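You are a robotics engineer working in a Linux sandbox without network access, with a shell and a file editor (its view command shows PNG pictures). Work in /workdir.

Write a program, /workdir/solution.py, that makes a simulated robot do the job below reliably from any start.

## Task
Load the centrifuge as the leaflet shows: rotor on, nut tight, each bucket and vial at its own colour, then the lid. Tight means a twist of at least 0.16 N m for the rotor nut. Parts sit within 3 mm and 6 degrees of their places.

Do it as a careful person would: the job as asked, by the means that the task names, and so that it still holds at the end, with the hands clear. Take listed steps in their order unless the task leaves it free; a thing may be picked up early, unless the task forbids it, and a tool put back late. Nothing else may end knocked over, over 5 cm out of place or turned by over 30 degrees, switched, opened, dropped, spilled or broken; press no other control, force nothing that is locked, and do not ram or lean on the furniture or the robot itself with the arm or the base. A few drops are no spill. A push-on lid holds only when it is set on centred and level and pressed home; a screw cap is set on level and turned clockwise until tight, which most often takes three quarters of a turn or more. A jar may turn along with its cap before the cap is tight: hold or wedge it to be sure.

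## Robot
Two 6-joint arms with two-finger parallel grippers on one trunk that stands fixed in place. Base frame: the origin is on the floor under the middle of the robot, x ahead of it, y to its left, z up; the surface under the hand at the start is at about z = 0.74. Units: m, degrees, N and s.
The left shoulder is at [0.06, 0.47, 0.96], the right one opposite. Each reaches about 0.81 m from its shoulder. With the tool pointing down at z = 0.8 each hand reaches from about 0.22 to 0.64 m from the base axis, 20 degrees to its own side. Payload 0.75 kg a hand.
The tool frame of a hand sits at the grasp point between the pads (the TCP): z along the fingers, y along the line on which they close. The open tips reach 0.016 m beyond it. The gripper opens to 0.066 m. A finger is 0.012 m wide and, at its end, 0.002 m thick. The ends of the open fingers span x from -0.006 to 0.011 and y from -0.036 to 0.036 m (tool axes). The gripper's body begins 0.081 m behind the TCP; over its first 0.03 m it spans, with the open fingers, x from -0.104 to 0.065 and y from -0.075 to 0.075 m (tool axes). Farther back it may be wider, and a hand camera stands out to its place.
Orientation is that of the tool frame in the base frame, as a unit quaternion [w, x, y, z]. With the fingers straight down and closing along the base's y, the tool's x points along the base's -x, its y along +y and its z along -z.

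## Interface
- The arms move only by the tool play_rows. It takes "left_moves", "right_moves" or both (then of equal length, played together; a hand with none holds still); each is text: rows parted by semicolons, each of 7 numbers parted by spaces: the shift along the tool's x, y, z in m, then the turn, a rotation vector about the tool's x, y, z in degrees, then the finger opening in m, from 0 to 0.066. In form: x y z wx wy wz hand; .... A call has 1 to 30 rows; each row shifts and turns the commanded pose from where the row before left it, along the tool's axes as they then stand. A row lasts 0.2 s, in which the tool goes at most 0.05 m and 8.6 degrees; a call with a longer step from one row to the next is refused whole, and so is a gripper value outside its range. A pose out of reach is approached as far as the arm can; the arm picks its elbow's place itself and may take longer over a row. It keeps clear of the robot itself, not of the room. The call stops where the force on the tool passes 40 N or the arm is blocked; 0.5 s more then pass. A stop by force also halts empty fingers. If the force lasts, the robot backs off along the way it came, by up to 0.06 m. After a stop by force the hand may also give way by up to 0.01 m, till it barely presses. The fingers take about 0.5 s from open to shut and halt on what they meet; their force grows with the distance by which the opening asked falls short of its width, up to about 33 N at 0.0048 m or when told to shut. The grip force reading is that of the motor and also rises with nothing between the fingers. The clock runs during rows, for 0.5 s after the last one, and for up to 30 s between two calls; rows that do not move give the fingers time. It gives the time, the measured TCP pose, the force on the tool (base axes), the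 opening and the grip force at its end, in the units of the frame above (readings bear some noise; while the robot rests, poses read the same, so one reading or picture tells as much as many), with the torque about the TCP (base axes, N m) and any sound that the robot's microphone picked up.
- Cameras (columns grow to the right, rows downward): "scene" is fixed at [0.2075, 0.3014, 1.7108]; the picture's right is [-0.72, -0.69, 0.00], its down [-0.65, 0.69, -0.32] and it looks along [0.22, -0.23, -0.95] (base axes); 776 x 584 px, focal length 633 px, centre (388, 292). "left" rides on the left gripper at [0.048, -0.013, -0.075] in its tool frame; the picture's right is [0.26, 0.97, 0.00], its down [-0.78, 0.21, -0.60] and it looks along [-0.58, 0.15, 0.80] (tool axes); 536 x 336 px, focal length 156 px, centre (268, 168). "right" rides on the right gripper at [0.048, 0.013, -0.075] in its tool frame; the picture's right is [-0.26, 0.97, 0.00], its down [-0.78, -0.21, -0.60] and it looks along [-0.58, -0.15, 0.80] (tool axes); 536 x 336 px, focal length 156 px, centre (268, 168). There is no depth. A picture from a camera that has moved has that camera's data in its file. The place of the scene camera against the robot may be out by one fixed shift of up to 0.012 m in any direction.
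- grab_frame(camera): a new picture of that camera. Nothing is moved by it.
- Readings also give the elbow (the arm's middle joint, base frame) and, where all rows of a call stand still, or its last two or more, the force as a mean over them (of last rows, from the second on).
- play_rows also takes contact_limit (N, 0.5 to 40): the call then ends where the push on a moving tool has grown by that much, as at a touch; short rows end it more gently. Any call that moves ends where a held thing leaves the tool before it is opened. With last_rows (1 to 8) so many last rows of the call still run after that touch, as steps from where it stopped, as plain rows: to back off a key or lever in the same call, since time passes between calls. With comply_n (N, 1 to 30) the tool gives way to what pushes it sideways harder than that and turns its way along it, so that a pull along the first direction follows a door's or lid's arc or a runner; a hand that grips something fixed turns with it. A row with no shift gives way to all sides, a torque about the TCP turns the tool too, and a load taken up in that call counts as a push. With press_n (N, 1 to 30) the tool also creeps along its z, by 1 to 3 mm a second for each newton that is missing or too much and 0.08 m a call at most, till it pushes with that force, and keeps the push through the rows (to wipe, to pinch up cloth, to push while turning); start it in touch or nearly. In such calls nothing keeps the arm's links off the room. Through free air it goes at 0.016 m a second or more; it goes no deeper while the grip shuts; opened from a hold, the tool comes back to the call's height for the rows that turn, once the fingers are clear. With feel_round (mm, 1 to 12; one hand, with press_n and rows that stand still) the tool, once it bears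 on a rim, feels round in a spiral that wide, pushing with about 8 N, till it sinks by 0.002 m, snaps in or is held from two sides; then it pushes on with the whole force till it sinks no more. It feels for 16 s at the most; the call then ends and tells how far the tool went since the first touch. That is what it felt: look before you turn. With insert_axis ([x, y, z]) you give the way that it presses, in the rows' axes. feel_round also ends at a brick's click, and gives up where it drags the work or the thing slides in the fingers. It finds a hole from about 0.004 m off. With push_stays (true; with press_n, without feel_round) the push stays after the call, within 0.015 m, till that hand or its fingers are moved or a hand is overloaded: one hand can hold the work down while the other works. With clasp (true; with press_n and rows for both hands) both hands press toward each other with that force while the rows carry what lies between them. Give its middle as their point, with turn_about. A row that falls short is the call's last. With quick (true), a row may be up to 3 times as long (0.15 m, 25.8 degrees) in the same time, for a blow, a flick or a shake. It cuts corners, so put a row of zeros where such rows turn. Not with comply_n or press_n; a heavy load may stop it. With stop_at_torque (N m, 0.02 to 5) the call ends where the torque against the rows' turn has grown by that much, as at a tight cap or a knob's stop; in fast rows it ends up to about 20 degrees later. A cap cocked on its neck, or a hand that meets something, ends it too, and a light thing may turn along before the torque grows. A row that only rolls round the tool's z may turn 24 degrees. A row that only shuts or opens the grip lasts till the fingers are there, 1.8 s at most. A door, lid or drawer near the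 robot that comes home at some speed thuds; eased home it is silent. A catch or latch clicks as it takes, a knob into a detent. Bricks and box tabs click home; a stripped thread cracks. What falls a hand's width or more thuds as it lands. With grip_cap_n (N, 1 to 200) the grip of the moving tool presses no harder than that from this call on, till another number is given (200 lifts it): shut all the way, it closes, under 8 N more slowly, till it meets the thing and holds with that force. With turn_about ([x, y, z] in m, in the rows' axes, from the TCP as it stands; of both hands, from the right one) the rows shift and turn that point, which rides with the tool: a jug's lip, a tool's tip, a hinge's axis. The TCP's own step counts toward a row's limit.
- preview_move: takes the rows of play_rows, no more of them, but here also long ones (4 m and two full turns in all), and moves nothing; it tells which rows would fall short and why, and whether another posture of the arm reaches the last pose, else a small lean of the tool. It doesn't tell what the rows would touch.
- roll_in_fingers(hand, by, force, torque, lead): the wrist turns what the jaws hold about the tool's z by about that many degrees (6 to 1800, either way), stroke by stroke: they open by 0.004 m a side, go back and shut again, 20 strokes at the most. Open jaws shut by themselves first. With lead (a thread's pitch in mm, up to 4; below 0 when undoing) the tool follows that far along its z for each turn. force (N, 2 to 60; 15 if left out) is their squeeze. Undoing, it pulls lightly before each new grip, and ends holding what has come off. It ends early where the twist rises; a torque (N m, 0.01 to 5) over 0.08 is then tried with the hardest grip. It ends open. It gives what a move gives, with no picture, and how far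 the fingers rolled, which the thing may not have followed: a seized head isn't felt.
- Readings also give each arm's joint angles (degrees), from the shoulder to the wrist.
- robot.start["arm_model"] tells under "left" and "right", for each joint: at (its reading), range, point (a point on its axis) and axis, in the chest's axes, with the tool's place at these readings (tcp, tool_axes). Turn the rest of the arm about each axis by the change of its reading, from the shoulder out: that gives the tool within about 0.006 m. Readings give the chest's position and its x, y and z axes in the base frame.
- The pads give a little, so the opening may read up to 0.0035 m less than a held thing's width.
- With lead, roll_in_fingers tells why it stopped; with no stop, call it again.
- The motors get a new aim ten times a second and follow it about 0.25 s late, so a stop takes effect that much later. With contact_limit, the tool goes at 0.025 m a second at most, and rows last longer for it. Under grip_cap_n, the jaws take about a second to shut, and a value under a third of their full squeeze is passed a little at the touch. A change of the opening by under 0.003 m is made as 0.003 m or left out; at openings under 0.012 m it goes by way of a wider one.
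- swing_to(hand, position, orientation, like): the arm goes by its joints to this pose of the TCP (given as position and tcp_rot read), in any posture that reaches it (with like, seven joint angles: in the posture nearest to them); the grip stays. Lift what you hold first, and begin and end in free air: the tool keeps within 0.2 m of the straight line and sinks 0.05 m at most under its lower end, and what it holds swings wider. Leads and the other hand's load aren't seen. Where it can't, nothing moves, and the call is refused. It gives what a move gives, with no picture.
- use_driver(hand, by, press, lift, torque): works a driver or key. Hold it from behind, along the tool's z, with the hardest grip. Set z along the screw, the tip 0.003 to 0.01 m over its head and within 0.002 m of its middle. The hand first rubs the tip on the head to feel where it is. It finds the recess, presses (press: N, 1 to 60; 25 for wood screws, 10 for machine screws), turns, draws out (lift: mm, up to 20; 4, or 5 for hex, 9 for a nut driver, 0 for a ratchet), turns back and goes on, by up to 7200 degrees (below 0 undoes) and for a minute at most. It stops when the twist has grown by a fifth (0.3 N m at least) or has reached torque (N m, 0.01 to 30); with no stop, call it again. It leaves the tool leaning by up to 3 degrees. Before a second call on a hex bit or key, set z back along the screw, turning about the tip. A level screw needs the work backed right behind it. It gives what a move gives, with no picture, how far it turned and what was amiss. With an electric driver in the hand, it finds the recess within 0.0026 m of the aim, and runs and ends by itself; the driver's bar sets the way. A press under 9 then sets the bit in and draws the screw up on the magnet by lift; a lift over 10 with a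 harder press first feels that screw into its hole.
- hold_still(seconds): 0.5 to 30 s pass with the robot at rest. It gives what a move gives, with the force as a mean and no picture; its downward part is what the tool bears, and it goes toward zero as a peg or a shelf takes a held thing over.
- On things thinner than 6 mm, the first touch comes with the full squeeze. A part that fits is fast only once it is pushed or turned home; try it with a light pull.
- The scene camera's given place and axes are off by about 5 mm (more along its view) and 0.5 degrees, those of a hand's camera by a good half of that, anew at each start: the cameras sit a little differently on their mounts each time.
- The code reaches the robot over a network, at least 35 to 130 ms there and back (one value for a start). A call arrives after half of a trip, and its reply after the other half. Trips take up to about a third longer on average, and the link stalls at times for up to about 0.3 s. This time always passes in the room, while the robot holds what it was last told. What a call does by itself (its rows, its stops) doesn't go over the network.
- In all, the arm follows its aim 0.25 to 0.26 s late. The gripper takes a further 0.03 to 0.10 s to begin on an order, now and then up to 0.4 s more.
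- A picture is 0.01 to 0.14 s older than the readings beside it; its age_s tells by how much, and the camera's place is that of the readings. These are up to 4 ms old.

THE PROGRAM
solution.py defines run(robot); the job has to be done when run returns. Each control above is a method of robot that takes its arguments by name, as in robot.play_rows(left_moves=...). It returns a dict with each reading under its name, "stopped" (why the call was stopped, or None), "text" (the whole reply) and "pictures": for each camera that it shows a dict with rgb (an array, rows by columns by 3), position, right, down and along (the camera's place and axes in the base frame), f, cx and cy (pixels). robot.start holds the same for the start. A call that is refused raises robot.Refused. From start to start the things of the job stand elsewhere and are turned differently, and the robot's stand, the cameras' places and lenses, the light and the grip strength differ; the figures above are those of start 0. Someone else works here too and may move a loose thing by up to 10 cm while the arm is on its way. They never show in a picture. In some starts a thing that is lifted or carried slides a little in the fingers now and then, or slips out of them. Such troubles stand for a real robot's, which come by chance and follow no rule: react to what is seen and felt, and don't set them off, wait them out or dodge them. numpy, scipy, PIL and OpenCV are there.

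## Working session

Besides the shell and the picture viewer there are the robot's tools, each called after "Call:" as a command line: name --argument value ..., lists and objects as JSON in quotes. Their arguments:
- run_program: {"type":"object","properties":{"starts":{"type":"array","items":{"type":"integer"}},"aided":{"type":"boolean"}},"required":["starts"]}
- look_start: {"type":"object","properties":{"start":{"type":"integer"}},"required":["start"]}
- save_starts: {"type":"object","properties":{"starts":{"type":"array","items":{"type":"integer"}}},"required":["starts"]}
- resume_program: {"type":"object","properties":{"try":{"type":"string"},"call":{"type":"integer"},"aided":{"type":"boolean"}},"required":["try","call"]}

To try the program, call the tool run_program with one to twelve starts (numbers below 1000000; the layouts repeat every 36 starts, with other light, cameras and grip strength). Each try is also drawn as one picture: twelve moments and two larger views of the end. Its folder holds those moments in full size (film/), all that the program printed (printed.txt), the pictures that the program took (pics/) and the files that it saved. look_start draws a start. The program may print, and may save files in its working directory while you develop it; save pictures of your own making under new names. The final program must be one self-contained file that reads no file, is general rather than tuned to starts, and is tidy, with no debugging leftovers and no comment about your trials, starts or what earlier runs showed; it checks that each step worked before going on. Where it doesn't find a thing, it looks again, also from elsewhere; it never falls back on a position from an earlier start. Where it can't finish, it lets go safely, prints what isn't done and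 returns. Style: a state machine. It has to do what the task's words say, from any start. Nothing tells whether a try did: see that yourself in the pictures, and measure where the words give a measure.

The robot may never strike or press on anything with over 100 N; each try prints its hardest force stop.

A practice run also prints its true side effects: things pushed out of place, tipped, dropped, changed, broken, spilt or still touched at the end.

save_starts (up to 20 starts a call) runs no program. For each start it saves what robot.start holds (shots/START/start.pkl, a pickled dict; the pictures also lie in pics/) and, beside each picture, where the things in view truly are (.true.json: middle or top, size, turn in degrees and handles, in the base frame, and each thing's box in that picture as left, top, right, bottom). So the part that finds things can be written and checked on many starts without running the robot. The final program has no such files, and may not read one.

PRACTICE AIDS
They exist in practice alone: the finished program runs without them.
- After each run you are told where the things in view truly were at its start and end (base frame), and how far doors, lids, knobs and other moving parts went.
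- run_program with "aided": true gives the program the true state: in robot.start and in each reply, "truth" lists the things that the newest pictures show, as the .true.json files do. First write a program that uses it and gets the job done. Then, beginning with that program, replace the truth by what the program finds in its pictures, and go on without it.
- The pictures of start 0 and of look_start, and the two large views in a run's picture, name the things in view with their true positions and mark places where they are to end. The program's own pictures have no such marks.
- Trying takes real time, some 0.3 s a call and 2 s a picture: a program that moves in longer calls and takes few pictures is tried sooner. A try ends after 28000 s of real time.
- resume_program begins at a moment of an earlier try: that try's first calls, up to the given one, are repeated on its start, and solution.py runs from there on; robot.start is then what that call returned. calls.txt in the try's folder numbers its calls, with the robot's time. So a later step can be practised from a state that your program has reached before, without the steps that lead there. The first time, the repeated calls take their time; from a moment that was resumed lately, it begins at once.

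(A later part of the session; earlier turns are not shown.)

```bash
cd /workdir && cat src/10_geometry.py src/20_vision.py
```

```text
"""Load the centrifuge as its leaflet shows: rotor, nut, buckets, vials, lid.

Everything is reckoned in the frame of the kit board (x away from the robot, y to
the left, z up from its top face), in metres and radians. Each picture is placed in
that frame by fitting the kit's known edges, which also calibrates the soft arms.
"""
import itertools
from collections import namedtuple
from contextlib import suppress
from copy import copy

import cv2
import numpy as np
from scipy.spatial import ConvexHull

DEG = np.pi / 180
EX, EY, EZ = np.eye(3)


# ---------------------------------------------------------------- geometry

def norm(v):
    return np.linalg.norm(v, axis=-1)


def unit(v):
    return v / np.maximum(norm(v), 1e-12)[..., None]


def wrap(angle, period=2 * np.pi):
    return (angle + period / 2) % period - period / 2


def rot(vector):
    return cv2.Rodrigues(np.asarray(vector, float))[0]


def rotvec(R):
    """Rotation vector of a matrix, exact for tiny angles too."""
    v = np.array([R[2, 1] - R[1, 2], R[0, 2] - R[2, 0], R[1, 0] - R[0, 1]]) / 2
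    angle = np.arctan2(norm(v), (np.trace(R) - 1) / 2)
    return unit(v) * angle if angle < 3 else cv2.Rodrigues(np.array(R))[0].ravel()


def ry(a):
    c, s = np.cos(a), np.sin(a)
    return np.array([[c, 0, s], [0, 1, 0], [-s, 0, c]])


def rz(a):
    c, s = np.cos(a), np.sin(a)
    return np.array([[c, -s, 0], [s, c, 0], [0, 0, 1]])


def between(a, b):
    """The smallest rotation that takes direction a to direction b."""
    axis = np.cross(a, b)
    return rot(unit(axis) * np.arctan2(norm(axis), a @ b))


def pose(p=(0, 0, 0), R=np.eye(3)):
    T = np.eye(4)
    T[:3, :3], T[:3, 3] = R, p
    return T


def inverse(T):
    return pose(-T[:3, :3].T @ T[:3, 3], T[:3, :3].T)


def outer(T, X):
    """Points of frame T, given in the frame that holds T."""
    return np.asarray(X) @ T[:3, :3].T + T[:3, 3]


def inner(T, X):
    """Points of the frame that holds T, given in frame T."""
    return (X - T[:3, 3]) @ T[:3, :3]


def nudged(T, step):
    """T shifted by step[:3] and turned about its own origin by step[3:]."""
    return pose(T[:3, 3] + step[:3], rot(step[3:]) @ T[:3, :3])


def shifted(T, shift):
    return pose(T[:3, 3] + shift, T[:3, :3])


def turned(T, point, R):
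    """T turned by R about a point."""
    return pose(point + R @ (T[:3, 3] - point), R @ T[:3, :3])


def gap(A, B):
    """The step that nudges A to B."""
    return np.r_[B[:3, 3] - A[:3, 3], rotvec(B[:3, :3] @ A[:3, :3].T)]


def tilt(T):
    return np.arccos(np.clip(T[2, 2], -1, 1))


def heading(T):
    return np.arctan2(T[1, 0], T[0, 0])


def variances(*spreads):
    return np.diag(np.hstack(spreads) ** 2.0)


def slab_span(start, step, low, high):
    """Where the lines start + t * step enter and leave the range from low to high."""
    step = np.where(abs(step) < 1e-12, 1e-12, step)
    a, b = (low - start) / step, (high - start) / step
    return np.minimum(a, b), np.maximum(a, b)


def corner_distance(excess):
    return norm(np.maximum(excess, 0)) + np.minimum(excess.max(-1), 0)


class Box:
    def __init__(self, xs, ys, zs):
        self.low, self.high = np.transpose([xs, ys, zs])

    def distance(self, X):
        return corner_distance(np.maximum(self.low - X, X - self.high))

    def hides(self, eye, X, reach):
        enter, leave = slab_span(eye, X - eye, self.low, self.high)
        return np.maximum(enter.max(1), 0) < np.minimum(leave.min(1), reach)


class Tube:
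    """A cylinder along z, with or without a bore."""

    def __init__(self, radius, bottom, top, bore=0.0, at=(0.0, 0.0)):
        self.radius, self.bottom, self.top, self.bore, self.at = radius, bottom, top, bore, np.array(at)

    def distance(self, X):
        r, z = norm(X[..., :2] - self.at), X[..., 2]
        radial = np.maximum(r - self.radius, self.bore - r) if self.bore else r - self.radius
        return corner_distance(np.stack([radial, np.maximum(self.bottom - z, z - self.top)], -1))

    def hides(self, eye, X, reach):
        start, step = eye[:2] - self.at, X[:, :2] - eye[:2]
        a, b = (step ** 2).sum(1) + 1e-14, step @ start
        root = np.sqrt(np.maximum(b * b - a * (start @ start - (self.radius - 2e-4) ** 2), 0))
        enter, leave = slab_span(eye[2], X[:, 2] - eye[2], self.bottom + 2e-4, self.top - 2e-4)
        enter = np.maximum(np.maximum(enter, (-b - root) / a), 0)
        leave = np.minimum(np.minimum(leave, (-b + root) / a), reach)
        widest = np.maximum(norm(start + enter[:, None] * step), norm(start + leave[:, None] * step))
        return (enter < leave) & (widest > self.bore + 2e-4)


class Hull:
    """The convex hull of some points, grown by a margin."""

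    def __init__(self, points, margin):
        planes = np.unique(ConvexHull(points).equations.round(6), axis=0)
        self.normals, self.levels = planes[:, :3], margin - planes[:, 3]

    def hides(self, eye, X, reach):
        enter, leave = slab_span(self.normals @ eye, (X - eye) @ self.normals.T, -9.0, self.levels)
        return np.maximum(enter.max(1), 0) < np.minimum(leave.min(1), reach)


# ---------------------------------------------------------------- pictures and edges

LIGHT, DARK, GREEN, RED, BLUE, GOLD, GLASS = range(7)
CHANNELS = np.float32([[1 / 3, 1 / 3, 1 / 3], [-1 / 3, -1 / 3, -1 / 3], [-1.3, 1, -.2],
                       [1, -.7, -.3], [-.8, -.2, 1], [.7, .3, -1], [0, -2, 2]])

# One row for each sample of an edge: its place, the step to the next sample along the
# edge, a direction to the side where its channel is higher, and that channel.
PLACE, ALONG, INSIDE, CHANNEL = slice(0, 3), slice(3, 6), slice(6, 9), 9


def edge_rows(X, along, inside, channel):
    return np.hstack([*np.broadcast_arrays(X, along, inside), np.full((len(X), 1), channel)])


def line(a, b, inside, channel, spacing=0.003):
    a, b = np.array(a, float), np.array(b, float)
    n = max(int(norm(b - a) / spacing), 2)
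    return edge_rows(a + (np.arange(n)[:, None] + .5) / n * (b - a), (b - a) / n, inside, channel)


def circle(radius, z, channel, at=(0, 0), within=True):
    """A level circle whose channel is higher within it, or else round it."""
    n = int(np.clip(radius * 2 * np.pi / 0.0015, 16, 150))
    a = (np.arange(n) + .5) * 2 * np.pi / n
    out = np.c_[np.cos(a), np.sin(a), 0 * a]
    return edge_rows(radius * out + [*at, z], np.cross(EZ, out) * radius * 2 * np.pi / n,
                     -out if within else out, channel)


def rectangle(xs, ys, z, channel, spacing=0.003):
    corners = np.array([(xs[i], ys[j], z) for i, j in ((0, 0), (1, 0), (1, 1), (0, 1))])
    return np.vstack([line(a, b, np.cross(EZ, unit(b - a)), channel, spacing)
                      for a, b in zip(corners, np.roll(corners, -1, 0))])


def outline(tube, eye, channel):
    """The silhouette of a cylinder as seen from eye."""
    rows = []
    for z, face_seen in ((tube.bottom, eye[2] < tube.bottom), (tube.top, eye[2] > tube.top)):
        ring = circle(tube.radius, z, channel)
        side_seen = ((eye - ring[:, PLACE]) * ring[:, INSIDE]).sum(1) < 0
        rows.append(ring[side_seen != face_seen])
    if norm(eye[:2]) > tube.radius:
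        for side in (-1, 1):
            a = np.arctan2(eye[1], eye[0]) + side * np.arccos(tube.radius / norm(eye[:2]))
            x, y = tube.radius * np.cos(a), tube.radius * np.sin(a)
            rows.append(line((x, y, tube.bottom), (x, y, tube.top), EZ, channel, 0.0015))
    rows = np.vstack(rows)
    rows[:, INSIDE] = unit([0, 0, (tube.bottom + tube.top) / 2] - rows[:, PLACE])
    return rows


def placed(T, rows):
    R = T[:3, :3].T
    return np.c_[outer(T, rows[:, PLACE]), rows[:, ALONG] @ R, rows[:, INSIDE] @ R, rows[:, CHANNEL]]


def dome(radius, eye, channel):
    """The silhouette of the lower half of a ball that rests on the origin."""
    towards = eye - EZ * radius
    share = radius / norm(towards)
    rows = placed(pose(EZ * radius + towards * share ** 2, between(EZ, unit(towards))),
                  circle(radius * np.sqrt(max(1 - share ** 2, 0)), 0, channel))
    return rows[rows[:, 2] < radius]


def hidden(solids, eye, X, reach=1.0):
    out = np.zeros(len(X), bool)
    for solid in solids:
        out |= solid.hides(eye, X, reach)
    return out


class Body:
    """Something with a pose, solids that block the view, and edges to look for."""
    solids = ()

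    def __init__(self, T):
        self.T = T

    def hides(self, eye, X):
        return hidden(self.solids, inner(self.T, eye), inner(self.T, X))

    def distance(self, X):
        X = inner(self.T, X)
        return np.min([solid.distance(X) for solid in self.solids], 0)


class View:
    """A picture, with the pose T of its camera and the bodies that may block its view."""

    def __init__(self, picture):
        rgb = np.float32(picture["rgb"])
        u, _, v = np.linalg.svd(np.c_[picture["right"], picture["down"], picture["along"]])
        self.given = pose(picture["position"], u @ v)
        self.T, self.blockers = self.given, []
        self.f, self.centre = picture["f"], np.array([picture["cx"], picture["cy"]]) - .5
        self.size = np.array(rgb.shape[1::-1])
        self.rgb = cv2.GaussianBlur(rgb, (0, 0), .6) * np.float32(np.clip(160 / np.percentile(rgb, 90), .7, 1.8))

    @property
    def eye(self):
        return self.T[:3, 3]

    def project(self, X):
        Y = inner(self.T, X)
        return self.f * Y[..., :2] / np.maximum(Y[..., 2:], 1e-3) + self.centre

    def on_level(self, pixels, z):
        """Where the rays through pixels meet the level z."""
        flat = (pixels - self.centre) / self.f
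        rays = np.concatenate([flat, np.ones_like(flat[..., :1])], -1) @ self.T[:3, :3].T
        return self.eye + rays * (z - self.eye[2]) / np.minimum(rays[..., 2:], -1e-3)

    def sees(self, X, but=None):
        u = self.project(X)
        ok = (inner(self.T, X)[:, 2] > 0.02) & (u > 3).all(1) & (u < self.size - 4).all(1)
        for body in self.blockers:
            if body is not but and ok.any():
                ok[ok] = ~body.hides(self.eye, X[ok])
        return ok

    def edges_of(self, body):
        """The body's edge samples that this view should show, some pixels apart."""
        rows = placed(body.T, body.edges(inner(body.T, self.eye)))
        rows = rows[self.sees(rows[:, PLACE] + .003 * unit(self.eye - rows[:, PLACE]), body)]
        length = norm(self.project(rows[:, PLACE] + rows[:, ALONG]) - self.project(rows[:, PLACE]))
        return rows[np.diff(np.cumsum(np.minimum(length / body.sample_pixels, 1)) // 1, prepend=0) > 0]

    def normals(self, rows):
        """Pixels of edge samples, their normals there, and the pixels gained per metre of shift."""
        X = rows[:, PLACE]
        u = self.project(X)
        tangent = unit(self.project(X + .01 * rows[:, ALONG]) - u)
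        n = tangent[:, ::-1] * [1, -1]
        n *= np.where(((self.project(X + 1e-4 * rows[:, INSIDE]) - u) * n).sum(1) < 0, -1, 1)[:, None]
        gain = np.c_[n * self.f, -(n * (u - self.centre)).sum(1)] / inner(self.T, X)[:, 2:]
        return u, n, gain @ self.T[:3, :3].T

    def rises(self, rows, u, n, offsets):
        """How steeply each sample's channel rises at all but the outermost offsets along its normal."""
        colours = 0
        for aside in (-1, 0, 1):
            at = (u + aside * n[:, ::-1] * [1, -1])[:, None] + offsets[:, None] * n[:, None]
            colours = colours + cv2.remap(self.rgb, np.float32(at), None, cv2.INTER_CUBIC, None, cv2.BORDER_REPLICATE) / 3
        slopes, channel = colours[:, 2:] - colours[:, :-2], rows[:, CHANNEL].astype(int)
        rises = np.einsum("ijk,ik->ij", slopes, CHANNELS[channel])
        # Colour is blurred more than brightness, so brightness sharpens a colour's edge.
        return rises + (channel > DARK)[:, None] * np.clip(rises / 5, 0, 1) * abs(slopes.mean(2))


class Edges:
    """The edge samples that some views should show of some bodies; sights are pairs of the two."""

    def __init__(self, sights):
        self.groups, self.bodies, self.places, self.gain = [], [], np.zeros((0, 3)), np.zeros((0, 3))
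        for view, body in sights:
            rows = view.edges_of(body)
            if len(rows):
                u, n, gain = view.normals(rows)
                self.groups.append((view, body, rows, u, n))
                self.bodies += [body] * len(rows)
                self.places, self.gain = np.vstack([self.places, rows[:, PLACE]]), np.vstack([self.gain, gain])

    def rises(self, reach):
        """Offsets in pixels across the edges, and the rises there in units of the faintest that counts."""
        offsets = np.arange(-np.ceil(reach) - 1, np.ceil(reach) + 1.1, .5)
        return offsets[1:-1], np.vstack([view.rises(*samples, offsets) / body.faint for view, body, *samples in self.groups])

    def nearest(self, reach):
        """For each sample, the offset of the best edge close by, and how far it can be trusted."""
        offsets, rises = self.rises(reach)
        k = np.argmax((rises * np.exp(-.5 * (offsets / reach) ** 2))[:, 1:-1], 1) + 1
        before, peak, after = (rises[np.arange(len(k)), k + d] for d in (-1, 0, 1))
        error = offsets[k] + np.clip(.25 * (before - after) / np.minimum(before - 2 * peak + after, -1e-6), -.5, .5)
        return error, np.clip(peak - .7, 0, 1) * (peak > .9 * np.maximum(before, after))


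Fit = namedtuple("Fit", "step cov hits samples")


def lever(gain, arm):
    return np.c_[gain, np.cross(arm, gain)]


def best_guess(J, offsets, rises, cov, random):
    """The step, about as large as cov allows, that brings most samples onto rising edges."""
    peaks = np.float32(np.clip(rises / 3, 0, 1) * (rises >= np.maximum(np.roll(rises, 1, 1), np.roll(rises, -1, 1))))
    root = np.linalg.cholesky(cov)
    A = J @ root
    scatter, index = np.eye(len(cov)), np.arange(len(J))
    seeds = np.zeros((1, len(cov)))
    for turn in range(7):
        blur = max(np.sqrt(np.median((A @ scatter * A).sum(1))) / (5 if turn == 0 else 3), .7)
        reach = np.arange(-int(6 * blur), int(6 * blur) + 1)
        near = np.max([np.roll(peaks, k, 1) * np.exp(-k * k / (8 * blur ** 2)) for k in reach[::max(int(blur), 1)]], 0)
        near[:, [0, -1]] = 0
        count = 2500 if turn == 0 else 600
        tries = np.vstack([seeds, seeds[random.integers(len(seeds), size=count)]
                           + random.normal(size=(count, len(cov))) @ np.linalg.cholesky(scatter).T])
        bins = np.clip(np.rint((tries @ A.T - offsets[0]) * 2).astype(int), 0, len(offsets) - 1)
        score = near[index, bins].sum(1) - (tries ** 2).sum(1) * (.2 + len(J) / 400)
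        seeds = tries[np.argsort(-score)[:12]]
        scatter = np.linalg.inv(np.eye(len(cov)) + A.T @ A / len(J) / blur ** 2 * 1.5) * .6
    return root @ seeds[0]


def align(view, fixed=(), camera_cov=None, loose=None, loose_cov=None, seed=0, witnesses=()):
    """Move the camera and one loose body, as their covariances allow, till the edges match.

    If the camera is fixed, the loose body may also be matched in other views, the witnesses.
    The result's step and cov hold six numbers for the camera, then six for the body;
    hits and samples count the edge samples of the fixed bodies, then of the loose one.
    """
    prior = np.zeros((12, 12))
    if camera_cov is not None:
        prior[:6, :6] = camera_cov
    if loose:
        prior[6:, 6:] = loose_cov
    # The unknowns are counted in standard deviations along the directions that are free.
    sizes, directions = np.linalg.eigh(prior)
    modes = directions[:, sizes > 1e-12] * np.sqrt(sizes[sizes > 1e-12])
    sights = [(view, body) for body in fixed] + [(other, loose) for other in (view, *witnesses) if loose]
    first = [view.T, loose.T if loose else None]
    weight = cov = np.eye(modes.shape[1])
    step, random = np.zeros(len(cov)), np.random.default_rng(seed)
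    hits = samples = (0, 0)
    for stage in ("search", "search", 3.0, 2.0, 1.5, 1.5):
        edges = Edges(sights)
        if len(edges.places) < 5:
            break
        mine = np.array([body is loose for body in edges.bodies])
        J = np.c_[-lever(edges.gain, edges.places - view.eye), np.zeros((len(mine), 6))]
        if loose:
            J[mine, 6:] = lever(edges.gain, edges.places - loose.T[:3, 3])[mine]
        J = J @ modes
        if stage == "search":
            spread = np.sqrt(np.percentile((J @ cov * J).sum(1), 75))
            if spread > 1.0:
                some = slice(None, None, len(J) // 350 + 1)
                offsets, rises = edges.rises(min(3 * spread + 2, 60))
                step = step + best_guess(J[some], offsets, rises[some], cov, random)
            cov = np.linalg.inv(weight + J.T @ J / len(J) / max(spread / 2, 1) ** 2)
        else:
            error, trust = edges.nearest(stage)
            change = 0 * step
            for _ in range(6):
                w = trust / (1 + ((error - J @ change) / (stage / 3)) ** 2) ** 2 / .8 ** 2
                cov = np.linalg.inv(weight + J.T @ (J * w[:, None]))
                change = cov @ (J.T @ (w * error) - step)
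            step = step + change
            good = (trust > .3) & (abs(error - J @ change) < .8)
            hits, samples = ((good & ~mine).sum(), (good & mine).sum()), ((~mine).sum(), mine.sum())
        view.T = nudged(first[0], modes[:6] @ step)
        if loose:
            loose.T = nudged(first[1], modes[6:] @ step)
    return Fit(modes @ step, modes @ cov @ modes.T, hits, samples)


def locate(view, landmarks, camera_cov, loose=None, loose_cov=None):
    """Align a view, from several random beginnings if it may be far out; None if it does not match."""
    moved = [view, *([loose] if loose else [])]
    first, best = [thing.T for thing in moved], (0, None, [thing.T for thing in moved])
    for seed in range(30 if np.trace(camera_cov[:3, :3]) > .008 ** 2 else 1):
        fit = align(view, landmarks, camera_cov, loose, loose_cov, seed)
        share = fit.hits[0] / fit.samples[0] if fit.samples[0] >= 30 else .35
        if share >= (.35 if norm(fit.step[:3]) < .007 else .5) and share > best[0]:
            best = share, fit, [thing.T for thing in moved]
        for thing, T in zip(moved, first):
            thing.T = T
        if best[0] > .7:
            break
    for thing, T in zip(moved, best[2]):
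        thing.T = T
    return best[1]
```

```bash
cd /workdir && cat src/30_kit.py src/40_parts.py
```

```text
# ---------------------------------------------------------------- the kit

BOARD_ABOVE_FLOOR = 0.75
TABLE = -0.01
BOARD = Box((-.16, .16), (-.3, .3), (TABLE, 0))
SPINDLE = (.035, 0.0)
SEAT, STUD_TOP, LEDGE, RIM = .093, .128, .107, .1116
HOUSING = Box((-.09, .135), (-.1, .1), (0, .055))
BOWL = Tube(.0942, .05, RIM, at=SPINDLE)
BUCKET_RACK = Box((-.1085, -.0122), (-.2431, -.1429), (TABLE, .0187))
VIAL_RACK = Box((-.1264, -.048), (.1338, .2142), (TABLE, .0267))
BLOCKS = (HOUSING, BUCKET_RACK, VIAL_RACK)
RACK_HOLES = {"bucket": (BUCKET_RACK, .0115, list(itertools.product((-.03, -.09), (-.16, -.225)))),
              "vial": (VIAL_RACK, .0087, list(itertools.product((-.0625, -.1125), (.148, .2))))}


class Kit(Body):
    """The board with the centrifuge and the two racks."""
    faint, sample_pixels = 5.0, 4.0
    solids = (BOARD, BUCKET_RACK, VIAL_RACK, HOUSING,
              Tube(.0915, .05, LEDGE, .0797, SPINDLE), Tube(.0942, LEDGE, RIM, .0875, SPINDLE),
              Tube(.0133, .05, SEAT, at=SPINDLE), Tube(.006, SEAT, STUD_TOP, at=SPINDLE))

    def __init__(self):
        super().__init__(pose())
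        rows = [circle(.0942, RIM, DARK, SPINDLE), circle(.0875, LEDGE + .001, LIGHT, SPINDLE),
                circle(.0797, .0574, DARK, SPINDLE), circle(.0133, SEAT, LIGHT, SPINDLE)]
        for rack, radius, holes in RACK_HOLES.values():
            rows.append(rectangle(*np.c_[rack.low, rack.high][:2], rack.high[2], LIGHT))
            rows += [circle(radius, rack.high[2], DARK, at) for at in holes]
        self.rows = np.vstack(rows)
        self.border = rectangle(*np.c_[BOARD.low, BOARD.high][:2], 0, GREEN, .005)

    def edges(self, eye):
        border = self.border.copy()
        border[((eye - border[:, PLACE]) * border[:, INSIDE]).sum(1) < 0, 2] = TABLE
        rows = np.vstack([self.rows, border])
        return rows[~hidden(self.solids, eye, rows[:, PLACE] + .003 * unit(eye - rows[:, PLACE]))]


def find_kit(view, kit):
    """The pose of the robot's base in the kit's frame, from the scene camera, or None."""
    cell, cells = .005, 320
    r, g, b = np.moveaxis(view.rgb, 2, 0)
    green = np.float32((g > 1.14 * r + 2) & (g > .98 * b) & (b > .72 * g) & (g > 30))
    steps = (np.arange(cells) - (cells - 1) / 2) * cell
    grid = np.stack([*np.meshgrid(steps, steps), np.zeros((cells, cells))], -1)
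    width, length = np.rint((BOARD.high - BOARD.low)[:2] / cell).astype(int)
    view.T, best = view.given, (0, None)
    for angle in np.arange(-30, 31, 1.5) * DEG:
        frame = pose((.5, 0, BOARD_ABOVE_FLOOR), rz(angle))
        flat = cv2.remap(green, np.float32(view.project(outer(frame, grid))), None, cv2.INTER_LINEAR)
        within, around = (cv2.boxFilter(flat, -1, (width + k, length + k), normalize=False) for k in (0, 6))
        score = 2 * within - around
        at = np.unravel_index(np.argmax(score), score.shape)
        if score[at] > best[0]:
            best = score[at], frame @ pose(grid[at] - [cell / 2, cell / 2, 0])
    if best[0] < .15 * width * length:
        return None
    view.T = inverse(best[1]) @ view.given
    spread = lever(np.eye(3), view.eye) * [.01, .01, .012, .012, .012, .02]
    cov = np.vstack([spread, np.c_[np.zeros((3, 3)), np.diag([.012, .012, .02])]])
    fit = align(view, [kit], cov @ cov.T)
    if fit.hits[0] < .35 * fit.samples[0]:
        return None
    board = view.given @ inverse(view.T)
    return inverse(pose((*board[:2, 3], BOARD_ABOVE_FLOOR), rz(heading(board))))


# ---------------------------------------------------------------- the loose parts

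COLOURS = {"red": RED, "blue": BLUE}
PAINTS = (RED, BLUE, GOLD, DARK)


def rings(tube, count=20):
    a = np.arange(count) * 2 * np.pi / count
    return np.array([(*(tube.at + tube.radius * np.array([c, s])), z)
                     for z in (tube.bottom, tube.top) for c, s in zip(np.cos(a), np.sin(a))])


class Part(Body):
    """A part that is round about its z axis, with its origin in the middle of its foot.

    It is gripped on the last of its solids, at grip_height. It can rest on a level top
    at each of its tilts, and across the board's edge at about edge_tilt. Its patches of
    colour are (paint, strength, points round the patch). In its place its foot is at the
    level seat; it may be seen up to proud above that and astray beside it. It begins to go
    in at entry above the seat, is best let go at one of the heights let_go, and slides home
    by itself from as high as deep.
    """
    faint, sample_pixels = 5.0, 2.0
    kind, grip_height, tilts, edge_tilt, overhang, keyed = "", 0.0, (0,), 0.0, .003, False
    count, seat, entry, let_go, deep, proud, astray = 1, 0.0, 0.0, (0.0,), .009, .006, .006

    def __init__(self, T=None, colour=None):
        super().__init__(T)
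        self.colour, self.placed, self.detail, self.views = colour, False, 0.0, []
        self.height, self.width = self.solids[-1].top, 2 * self.solids[-1].radius
        self.radius = max(tube.radius for tube in self.solids)
        self.points = np.vstack([rings(tube) for tube in self.solids])

    def __str__(self):
        return f"{self.colour} {self.kind}" if self.colour else self.kind

    @property
    def middle(self):
        return outer(self.T, EZ * self.height / 2)

    @property
    def lying(self):
        return tilt(self.T) > 33 * DEG

    @property
    def by_edge(self):
        return -self.overhang < max(abs(self.T[:2, 3]) - BOARD.high[:2]) < self.radius + .004

    @property
    def flat(self):
        """Whether it surely stands upright."""
        return not self.lying and not (self.by_edge and self.edge_tilt)

    def freedom(self, shift, turn):
        """The covariance of its pose where it rests, if it may be out by a shift and a turn."""
        turns = [EZ * turn * (self.keyed or self.lying)]
        if self.lying:
            turns.append(self.T[:3, 1] * min(turn, 4 * DEG))
        elif not self.flat:
            turns += [EX * self.edge_tilt, EY * self.edge_tilt]
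        spread = np.array([np.r_[np.cross(axis, self.T[:3, 3] - self.middle), axis] for axis in turns])
        return spread.T @ spread + variances(shift, shift, .002 * (not self.flat), 0, 0, 0)

    def silhouette(self, eye, tubes, channel):
        groups = []
        for tube in tubes:
            rows = outline(tube, eye, channel)
            others = [Tube(t.radius, t.bottom, t.top) for t in tubes if t is not tube]
            groups.append(rows[~hidden(others, eye, rows[:, PLACE], np.inf)])
        return np.vstack(groups)

    def top_edges(self, eye, tube, bore=0.0):
        """Where the lit top of a tube meets its darker side, and its dark bore."""
        rim = circle(tube.radius, tube.top, LIGHT)
        rim = rim[(unit((eye - rim[:, PLACE]) * [1, 1, 0]) * rim[:, INSIDE]).sum(1) < -.3]
        rows = np.vstack([rim[:len(rim) * (not self.lying)], circle(bore, tube.top, DARK)[:99 * (bore > 0)]])
        return rows[:len(rows) * int(eye[2] > tube.top + .2 * norm(eye[:2]))]


class Rotor(Part):
    """Its blue holes lie along x and its red ones along y."""
    kind, grip_height, keyed = "rotor", .0195, True
    seat, entry, let_go = SEAT, .0235, (0.0,)
    play = variances(.0003, .0003, .0001, 0, 0, 1.5 * DEG)
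    solids = (Tube(.059, 0, .008), Tube(.016, .008, .024))
    holes = (("blue", (.04, 0)), ("blue", (-.04, 0)), ("red", (0, .04)), ("red", (0, -.04)))

    def patches(self):
        return [(COLOURS[colour], strength, rings(Tube(radius, .008, .0085, at=at)))
                for colour, at in self.holes for radius, strength in ((.0176, .7), (.0118, 0))]

    def edges(self, eye):
        rows = [circle(.059, .008, LIGHT)]
        for colour, at in self.holes:
            rows += [circle(.0176, .0085, COLOURS[colour], at), circle(.0125, .0085, COLOURS[colour], at, False)]
        rows = np.vstack(rows)
        return rows[~hidden(self.solids, eye, rows[:, PLACE])]


class Nut(Part):
    kind, grip_height, tilts, edge_tilt = "rotor nut", .0115, (0, 49 * DEG, 90 * DEG), 8 * DEG
    seat, entry, let_go, proud = SEAT + .024, .011, (.002,), .009
    solids = (Tube(.0085, 0, .005), Tube(.0126, .005, .016))

    def patches(self):
        return [(GOLD, 1, rings(tube)) for tube in self.solids]

    def edges(self, eye):
        return np.vstack([self.silhouette(eye, self.solids, GOLD), self.top_edges(eye, self.solids[1], .0028)])


class Bucket(Part):
    kind, grip_height, tilts = "bucket", .043, (0, 83 * DEG)
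    count, seat, entry, let_go, deep = 2, .066, .035, (.005, .013, .02), .025
    play = variances(.0012, .0012, 0, 0, 0, 0)
    solids = (Tube(.008, 0, .0035), Tube(.0107, .0035, .0355), Tube(.0145, .0355, .0465))

    def patches(self):
        return [(COLOURS[self.colour], 1, rings(tube)) for tube in self.solids]

    def edges(self, eye):
        rows = self.silhouette(eye, self.solids, COLOURS[self.colour])
        if self.T[2, 3] > HOUSING.high[2] + .005 and self.T[2, 3] < self.seat + .012:
            # In the rotor it stands on a ring of its own colour, which swallows its lower outline.
            rows = rows[rows[:, 2] > self.height - 1e-4]
        return np.vstack([rows, self.top_edges(eye, self.solids[2], .0086)])


class Vial(Part):
    kind, grip_height, tilts = "vial", .055, (0, 88 * DEG)
    count, seat, entry, let_go, deep = 2, .069, .043, (.003, .012, .02), .025
    solids = (Tube(.0078, 0, .0485), Tube(.0088, .0485, .0605))
    liquids = {"red": Tube(.007, .006, .04), "blue": Tube(.007, .006, .0265)}

    def patches(self):
        return [(COLOURS[self.colour], strength, rings(tube))
                for tube, strength in ((self.liquids[self.colour], .35), (self.solids[1], 1))]

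    def edges(self, eye):
        tubes, channel = (self.liquids[self.colour], self.solids[1]), COLOURS[self.colour]
        if not self.lying and any(abs(box.high[2] - self.T[2, 3]) < .004 and box.distance(self.T[:3, 3] / (1, 1, 2)) < 0
                                  for box in BLOCKS):
            # On a white top nothing but the cap stands out.
            return np.vstack([outline(tubes[1], eye, channel), self.top_edges(eye, tubes[1])])
        rows = self.silhouette(eye, tubes, channel)
        # From the side the round foot shows by its liquid, from above by its milky glass.
        foot = dome(.0072, eye, channel) if self.lying else dome(.0078, eye, LIGHT)
        return np.vstack([rows[rows[:, 2] > .0065], foot, *(self.top_edges(eye, tube) for tube in tubes)])


class Lid(Part):
    """It is clear but for its knob."""
    kind, grip_height, edge_tilt, overhang = "lid", .049, 4 * DEG, .07
    seat, entry, let_go, deep, proud, astray = .1045, .007, (-.003,), .003, .003, .0035
    solids = (Tube(.086, 0, .036), Tube(.0128, .036, .0567))

    def hides(self, eye, X):
        return self.solids[1].hides(inner(self.T, eye), inner(self.T, X), 1.0)

    def patches(self):
        return [(DARK, 1, rings(self.solids[1]))]

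    def edges(self, eye):
        return np.vstack([outline(self.solids[1], eye, DARK), outline(self.solids[0], eye, GLASS)])
```

```bash
cd /workdir && cat src/45_search.py; cat exp/harness.py; ls runs | tail -15; ls tools
```

```text
# ---------------------------------------------------------------- finding parts

SEARCHED = Box((-.27, .26), (-.42, .42), (-1, 1))
FEEDER_TOP = .066
LOW_LEVELS = (0, TABLE)
ALL_LEVELS = (*LOW_LEVELS, *(box.high[2] for box in BLOCKS))
SORTS = {RED: [(Bucket, "red"), (Vial, "red")], BLUE: [(Bucket, "blue"), (Vial, "blue")],
         GOLD: [(Nut, None)], DARK: [(Lid, None)]}


def paint_maps(view):
    """How surely each pixel shows each of the PAINTS, from 0 to 1."""
    r, g, b = np.moveaxis(np.log(view.rgb + 8), 2, 0)
    size = int(view.f * .045 / max(view.eye[2] - .04, .08)) | 1
    shade = cv2.morphologyEx(g, cv2.MORPH_CLOSE, np.ones((size, size))) - g
    red = (np.minimum(r - g, r - b) - np.maximum(g - b - .15, 0) - .07) / .5
    blue = (np.minimum(b - g, b - r) - .08) / .3
    gold = (g - b - 3 * np.maximum(abs(r - g - .14) - .2, 0) - .25) / .6
    dark = (shade - 2 * np.maximum(abs(b - r - .12) - .2, 0) - 3 * np.maximum(g - r - .2, 0) - .1) / .25
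    return np.clip(np.dstack([red, blue, gold, dark]), 0, 1)


def painted(view, T, patches, corner, shape):
    """The paint maps that patches at pose T would give, in a window of the picture."""
    layers = np.zeros((len(PAINTS), *shape), np.uint8)
    for paint, strength, points in patches:
        hull = cv2.convexHull(np.int32(np.clip(view.project(outer(T, points)) - corner, -2000, 2000) * 16))
        cv2.fillConvexPoly(layers[PAINTS.index(paint)], hull, 255 * strength, cv2.LINE_8, 4)
    return cv2.GaussianBlur(np.float32(np.moveaxis(layers, 0, 2)) / 255, (0, 0), .8)


def rests(part, level, angle):
    """The poses, turned all ways, in which a part rests on a level at one of its tilts."""
    count = 16 if angle else 12 if part.keyed else 1
    for k in range(count):
        R = rz(k * (2 if angle else 1) * np.pi / count) @ ry(angle)
        yield pose(EZ * (level - (part.points @ R[2]).min()), R)


def in_rack(part):
    holes = RACK_HOLES[part.kind][2] if part.kind in RACK_HOLES else ()
    return not part.lying and abs(part.T[2, 3]) < .005 and any(norm(part.T[:2, 3] - at) < .008 for at in holes)


def plausible(part, kit):
    """Whether the part could truly rest where it is put."""
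    if in_rack(part):
        return True
    X = outer(part.T, np.vstack([part.points * k for k in (1, (1, 1, .35), (.6, .6, .35), (.3, .3, .35))]))
    if SEARCHED.distance(part.middle) > 0 or min(solid.distance(X).min() for solid in kit.solids[1:]) < -.006:
        return False
    beyond_board = max(abs(part.middle[:2]) - BOARD.high[:2])
    level = X[:, 2].min() if part.lying else part.T[2, 3]
    if level > .012:
        borne = any(abs(level - box.high[2]) < .004 and box.distance(part.middle * [1, 1, .01]) < 0 for box in BLOCKS)
        return borne and all(norm(part.middle[:2] - holes).min() > .026 for _, _, holes in RACK_HOLES.values())
    if level > TABLE / 2:
        return beyond_board < .004 + .2 * part.radius
    return beyond_board > -.007 * (not part.flat)


def push_clear(part):
    """Shift a part that seems to reach into the side of the housing or of a rack, till it only touches."""
    X = outer(part.T, part.points)
    for box in () if in_rack(part) else BLOCKS:
        within = X[box.distance(X + EZ * .004) < 0]
        if len(within):
            shifts = [*(np.eye(3) * (box.high - within.min(0)))[:2], *(np.eye(3) * (box.low - within.max(0)))[:2]]
            shift = min(shifts, key=norm)
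            part.T = shifted(part.T, shift * (norm(shift) < .006))


def find_feeder(view):
    """The box that the label feeder fills, from the orange band of its label, or None."""
    steps = np.moveaxis(np.mgrid[-.05:.3:.002, -.55:-.31:.002], 0, 2)
    pixels = np.float32(view.project(np.dstack([steps, np.full(steps.shape[:2], FEEDER_TOP)])))
    r, g, b = np.moveaxis(np.log(cv2.remap(view.rgb, pixels, None, cv2.INTER_LINEAR) + 8), 2, 0)
    band = cv2.boxFilter(np.float32((r - g > .25) & (g - b > .3)), -1, (36, 6))
    if band.max() < .3:
        return None
    x, y = steps[band > .85 * band.max()].mean(0)
    return Box((x - .085, x + .07), (y - .07, y + .073), (-.1, FEEDER_TOP))


class Search:
    """Explains the coloured blobs of a view, one after the other, as parts that rest on one of some levels."""

    def __init__(self, view, kit, known, levels):
        self.view, self.kit, self.levels, self.maps = view, kit, levels, paint_maps(view)
        view.blockers = [body for body in view.blockers if not isinstance(body, (Part, Kit))] + [kit]
        for part in known:
            self.take(part)

    def take(self, part):
        """Count what a part shows as explained, and what lies behind it as hidden."""
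        cover = painted(self.view, part.T, part.patches(), 0, self.maps.shape[:2])
        self.maps[cv2.dilate(cover, np.ones((3, 3))) > .03] = 0
        self.view.blockers.append(part)

    def window(self, corner, shape, level):
        """A window of the paint maps, and which of its pixels see down to a level."""
        maps = cv2.warpAffine(self.maps, np.float32(np.c_[np.eye(2), -corner]), shape[::-1], flags=cv2.INTER_NEAREST)
        pixels = corner + np.moveaxis(np.mgrid[:shape[0]:2, :shape[1]:2][::-1], 0, 2) + .5
        seen = self.view.sees(self.view.on_level(pixels, level).reshape(-1, 3)).reshape(pixels.shape[:2])
        seen = np.maximum(seen.repeat(2, 0).repeat(2, 1), maps[..., :-1].max(2) > .5)
        return maps * seen[..., None], np.float32(seen)

    def guesses(self, pixel, sort, colour):
        """For each way to rest, the poses in which a part best explains the paint near a pixel."""
        view, model = self.view, sort(None, colour)
        patches = model.patches()
        centre = np.mean([points.mean(0) for _, _, points in patches], 0)
        scale = view.f / max(inner(view.T, view.on_level(pixel, .03))[2], .05) * (1 + norm(pixel - view.centre) / view.f / 3)
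        half = int(min(max(norm(points - centre).max() for _, _, points in patches) * scale + 3, 100))
        corner = np.int32(pixel) - 2 * half
        maps, seen = self.window(corner, (4 * half,) * 2, centre[2])
        for level, angle in itertools.product(self.levels, model.tilts):
            found = []
            for T in rests(model, level, angle):
                middle = outer(T, centre)
                cover = painted(view, shifted(T, view.on_level(pixel, middle[2]) - middle), patches, corner + half, (2 * half,) * 2)
                overlap = np.maximum(cv2.matchTemplate(maps, cover, cv2.TM_CCORR), 0)
                expected = cv2.matchTemplate(seen, (cover ** 2).sum(2), cv2.TM_CCORR) + .05 * (cover ** 2).sum() + 1
                gains = np.where(overlap > .25 * expected, overlap ** 2 / expected, 0)
                _, gain, _, at = cv2.minMaxLoc(gains)
                found.append((gain, sort(shifted(T, view.on_level(pixel + at - half, middle[2]) - middle), colour)))
            found.sort(key=lambda guess: -guess[0])
            possible = (guess for guess in found if guess[0] > 0 and plausible(guess[1], self.kit))
            yield from itertools.islice(possible, 5 if angle else 1)

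    def verified(self, gain, part):
        """Fit a guess by its edges, and tell how well it stands up."""
        view = self.view
        pixel_size = norm(part.middle - view.eye) / view.f
        fit = align(view, loose=part, loose_cov=part.freedom(1.5 * pixel_size, 7 * DEG))
        hits, samples = fit.hits[1], fit.samples[1]
        shown = view.sees(outer(part.T, part.points[-20:]), part).mean()
        part.detail = shown * hits / max(samples, 1) / pixel_size
        if hits < max(.5 * samples, 10) or gain < 15 or shown < .3 or not plausible(part, self.kit):
            return 0
        return hits - .6 * (samples - hits) + 2 * np.sqrt(gain)

    def blobs(self, paint, level=.5):
        """The middles of a paint's blobs, the largest first."""
        _, _, stats, centres = cv2.connectedComponentsWithStats(np.uint8(self.maps[..., PAINTS.index(paint)] > level))
        pixels = stats[:, cv2.CC_STAT_AREA]
        good = (pixels >= 14) & (SEARCHED.distance(self.view.on_level(centres, .03)) < .03)
        return [centres[k] for k in 1 + np.argsort(-pixels[1:]) if good[k]]

    def knobs(self):
        """Dark spots of the size of the lid's knob."""
        view, knob = self.view, Lid.solids[1]
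        size = view.f * knob.radius / max(view.eye[2] - knob.top, .08)
        level = cv2.GaussianBlur(np.log(view.rgb[..., 1] + 8), (0, 0), size / 2.5)
        steps = [np.rint(2 * size * np.array([np.cos(a), np.sin(a)])).astype(int) for a in np.arange(12) * np.pi / 6]
        contrast = np.sort([np.roll(level, step, (0, 1)) for step in steps], 0)[2] - level
        peaks = (contrast > .1) & (contrast == cv2.dilate(contrast, np.ones((int(3 * size),) * 2)))
        pixels = np.argwhere(peaks & (self.maps[..., PAINTS.index(DARK)] > .5))[:, ::-1]
        X = view.on_level(pixels, knob.top)
        return pixels[view.sees(X) & (SEARCHED.distance(X) < 0) & (self.kit.distance(X * (1, 1, .7)) > .03)]

    def explain(self, pixel, sorts):
        """The best part for the paint at a pixel, with its score."""
        guesses = [guess for sort in sorts for guess in self.guesses(pixel, *sort)]
        guesses = [guess for guess in guesses if guess[0] > .6 * max(gain for gain, _ in guesses)]
        return max(((self.verified(*guess), guess[1]) for guess in guesses), key=lambda pair: pair[0], default=(0, None))

    def find_single(self, sort, pixels, likeliest, enough):
        """Try pixels for a part of which there is only one, from its likeliest place outward."""
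        best = (0, None)
        for pixel in sorted(pixels, key=lambda pixel: norm(self.view.on_level(pixel, .03)[:2] - likeliest))[:12]:
            best = max(best, self.explain(pixel, [(sort, None)]), key=lambda pair: pair[0])
            if best[0] > enough:
                break
        if best[1]:
            self.take(best[1])
        return [best[1]] if best[1] else []

    def find_all(self, paint):
        found, tried = [], []
        while True:
            pixel = next((p for p in self.blobs(paint) if all(norm(p - q) > 1 for q in tried)), None)
            if pixel is None:
                return found
            tried.append(pixel)
            score, part = self.explain(pixel, SORTS[paint])
            if score > 0:
                found.append(part)
                self.take(part)

    def find(self):
        found = self.find_single(Rotor, self.blobs(RED, .25), (.1, -.22), 100)
        found += self.find_all(RED) + self.find_all(BLUE) + self.find_single(Nut, self.blobs(GOLD), (-.1, .28), 30)
        return found + self.find_single(Lid, self.knobs(), (.1, .22), 80)


def colour_shown(view, part):
    """What share of a coloured part's top is bright in its colour, as an empty hole is not."""
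    X = outer(part.T, rings(Tube(.38 * part.width, part.height, part.height)))
    x, y = np.rint(view.project(X[view.sees(X, part)])).astype(int).T
    coloured = paint_maps(view)[y, x, PAINTS.index(COLOURS[part.colour])] > .3
    return (coloured & (view.rgb[y, x].max(1) > 70)).sum() / max(len(x), 10)


def recognise(view, part):
    """What share of a known part's edges a view shows, or None if it has no good sight of it.

    A good match that shows more detail than any before refines the part's pose.
    """
    distance = norm(part.middle - view.eye)
    shown = view.sees(outer(part.T, part.points[-20:]), part).mean()
    if view.f / distance < 550 or shown < .6:
        return None
    before = part.T
    fit = align(view, loose=part, loose_cov=part.freedom(.003, 5 * DEG))
    match = fit.hits[1] / max(fit.samples[1], 1)
    if match >= (.7 if part.detail else .45) and shown * match * view.f / distance > .8 * part.detail:
        part.detail = shown * match * view.f / distance
    else:
        part.T = before
    return match


def reconsider(part, kit):
    """Settle how a part rests from all the views of it, as one alone can be ambiguous."""
    middle, seen_as, views = part.middle, part.T, []
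    for view in map(copy, part.views):
        view.blockers = [body for body in view.blockers
                         if not isinstance(body, Part) or norm(body.middle - middle) > .016]
        views.append(view)
    best = (0, seen_as)
    for level, angle in itertools.product(LOW_LEVELS, part.tilts):
        for T in rests(part, level, angle):
            part.T = shifted(T, (middle - outer(T, EZ * part.height / 2)) * [1, 1, 0])
            if plausible(part, kit):
                fit = align(views[-1], loose=part, loose_cov=part.freedom(.003, 10 * DEG), witnesses=views[:-1])
                score = fit.hits[1] - .6 * (fit.samples[1] - fit.hits[1])
                best = max(best, (score * plausible(part, kit), part.T), key=lambda pair: pair[0])
    part.T = best[1]
    fit = align(views[-1], loose=part, loose_cov=part.freedom(.0015, 2 * DEG))
    if fit.hits[1] < .55 * fit.samples[1]:
        part.T, part.views = seen_as, part.views[-1:]
import pickle,io,base64,zlib,builtins,traceback,time
np.set_printoptions(precision=1, suppress=True, linewidth=200)
MOST_SETBACKS=6; MAXREAL=3400
class Rec:
    def __init__(s, robot):
        s._r, s.start, s.Refused = robot, robot.start, robot.Refused
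        s.f = open('log.pkl', 'wb'); pickle.dump(('start', {}, robot.start), s.f); s.n = 0; s.real=0; s.t0=time.time(); s.last = robot.start
    def __getattr__(s, name):
        def call(**k):
            t0=time.time()
            if t0-s.t0>MAXREAL: raise KeyboardInterrupt
            try: r = getattr(s._r, name)(**k)
            except s.Refused as e: tr('REFUSED',name,str(e)[:300]); raise
            s.n += 1; s.real+=time.time()-t0
            if 'time' in r: s.last = r
            if name!='grab_frame':
                r2={a:b for a,b in r.items() if a!='pictures'}
                odd=[(a,b) for a,b in r.items() if not a.startswith(('left_','right_','chest')) and a not in('text','pictures','truth','time') and b and 'joints allow' not in a and a!='stops so far']
                if odd: tr('   !!',str(odd)[:300])
            else: r2=r
            pickle.dump((name, k, r2, s.n), s.f); s.f.flush(); return r
        return call
VIEWS=open('views.pkl','wb'); TRACE=open('trace.txt','w'); REC=None
def tr(*a): builtins.print('%3d'%(REC.n if REC else 0),*a,file=TRACE,flush=True)
def desc(bs): return [(type(b).__name__,getattr(b,'colour',None),b.T,getattr(b,'opening',None)) for b in bs]
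def dbg(v,bodies,tag=''):
    pickle.dump(dict(n=REC.n,tag=tag,T=v.T,bodies=desc(bodies),blockers=desc(v.blockers)),VIEWS); VIEWS.flush()
def ck(obj):
    class P(pickle.Pickler):
        def persistent_id(s,o):
            if o is REC: return 'robot'
            if isinstance(o,type) and o.__module__==Kit.__module__: return 'cls:'+o.__name__
            if o is Transfer: return 'cls:Transfer'
    with open('ck_%d.pkl'%REC.n,'wb') as f: P(f).dump((REC.n,obj))
Part.__getstate__=lambda s:{**s.__dict__,'views':[]}
def unck():
    class U(pickle.Unpickler):
        def persistent_load(s,i): return REC if i=='robot' else globals()[i[4:]]
    REC.n,obj=U(io.BytesIO(zlib.decompress(base64.b64decode(CK)))).load(); return obj
def mm(x): return str(np.round(np.array(x)*1000,1))
def pp(p): return '%s%s t%.0f d%.0f'%(p,(p.middle*1000).round(),tilt(p.T)/DEG,p.detail)
def around(cls,name):
    def deco(f):
        orig=getattr(cls,name); setattr(cls,name,lambda s,*a,**k:f(orig,s,*a,**k))
    return deco
FITS=[]
_align=align
def align(*a,**k): f=_align(*a,**k); FITS.append(f); return f
@around(Cell,'look')
def _(o,c,a,part=None,cov=None):
    t0=a.tool; p0=part.T if part else None; del FITS[:]
    try: v,seen=o(c,a,part,cov)
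    except Setback: tr('  look FAILED',['%d/%d'%(f.hits[0],f.samples[0]) for f in FITS]); raise
    f=FITS[-1]; e=gap(t0,a.tool)
    s='  look%s %d/%d d'%('2'*(len(FITS)>1),f.hits[0],f.samples[0])+mm(e[:3])+'%.1f'%(norm(e[3:])/DEG)
    if part: s+=' %s %d/%d '%(part.kind,f.hits[1],f.samples[1])+mm(f.step[6:9])+'%.1f'%(norm(f.step[9:])/DEG)+' z%.1f'%(part.T[2,3]*1000)
    tr(s); dbg(v,[c.kit]+[p for p in (part,) if p]); return v,seen
@around(Cell,'look_in_hand')
def _(o,c,a,v):
    h0,k0=c.in_hand,c.as_taken; del FITS[:]; o(c,a,v); e=gap(c.as_taken,c.in_hand)
    s='    held '+' '.join('%d/%d'%(f.hits[1],f.samples[1]) for f in FITS)+mm(e[:3])+str(e[3:]/DEG)
    if k0 is not c.as_taken: e=gap(k0,c.as_taken); s+=' SLID'+mm(e[:3])+str(e[3:]/DEG)
    if JOB.state in('insert','set_down'): s+=' off'+mm(gap(JOB.target(),c.held.T)[:3])+'t%.1f'%(tilt(c.held.T)/DEG)
    tr(s); T=c.held.T; c.held.T=v.T@inverse(a.mount)@c.in_hand; dbg(v,[c.kit,c.held]+([JOB.slot.carrier.part] if JOB.slot.carrier and JOB.state=='insert' else [])); c.held.T=T
@around(Cell,'take_stock')
def _(o,c,v,*a):
    old=list(c.parts); o(c,v,*a)
    tr('  stock -',[pp(p) for p in old if p not in c.parts and not any(str(q)==str(p) and norm(q.middle-p.middle)<.004 and abs(tilt(p.T)-tilt(q.T))<.15 for q in c.parts)],
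       '+',[pp(p) for p in c.parts if p not in old and not any(str(q)==str(p) and norm(q.middle-p.middle)<.004 and abs(tilt(p.T)-tilt(q.T))<.15 for q in old)])
    dbg(v,[c.kit]+c.parts)
@around(Arm,'move')
def _(o,a,*P,**k):
    o(a,*P,**k); e=gap(P[-1],a.tool); tr('  move err' if k.get('free',True) else '  STAB err',mm(e[:3]),'%.1f'%(norm(e[3:])/DEG),'F',a.force,'tq%.2f'%a.torque[2],'op%.1f'%(a.opening*1000))
def state(name):
    @around(Job,name)
    def _(o,j):
        j.state=name
        if name in('choose','insert'): ck(j)
        tr('==',name,'t%.0f'%REC.last['time'],pp(j.part) if name in('approach','check') else '')
        if name=='approach':
            g=j.transfer; tr('  plan',g.arm.side,'lean %.0f cost %.1f op%.0f'%(np.arcsin(-g.hold[2,0])/DEG,g.cost,g.opening*1000),mm(g.target[:3,3]),g.height,g.final)
        try: return o(j)
        except (Setback,REC.Refused) as e: tr('SETBACK',e); raise
for n in 'survey review search choose approach grasp set_down insert release check tighten recover put_aside put_back finish'.split(): state(n)
def resume(j):
    return getattr(j,j.state)
def run(robot):
    global REC,JOB
    REC=Rec(robot); JOB=unck() if CK else Job(REC)
    if CK:
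        first=resume(JOB); survey=JOB.survey
        def once(): del JOB.survey; return first()
        JOB.survey=once
    try: JOB.run()
    except KeyboardInterrupt: tr('CUT'); builtins.print('cut')
    except Exception: tr(traceback.format_exc()); builtins.print(traceback.format_exc()[-600:])
    tr('END real %.0f of %.0f'%(REC.real,time.time()-REC.t0),JOB.setbacks)
031_start551
031_start559
031_start573
032_start577
032_start578
032_start580
032_start581
032_start582
032_start583
032_start584
032_start585
032_start586
032_start588
032_start595
032_start631
ba0.py
ba1.py
ba2.py
ba_finger.py
brief.sh
col.py
data.py
det.py
dims.py
dims2.py
dv.py
e1.py
e2.py
e3.py
e4.py
ed.py
exp_head.py
first.py
geo.py
held.py
ih2.py
inhand.py
jfit.py
joints.py
kin.py
lib.py
lib_old.py
lid.py
lid2.py
lid3.py
lidfit.py
mont.py
mv.py
nutv.py
path.py
probe.py
reg.py
resid.py
routes.py
slots.py
sum.py
t1.py
t2.py
t3.py
t4.py
```

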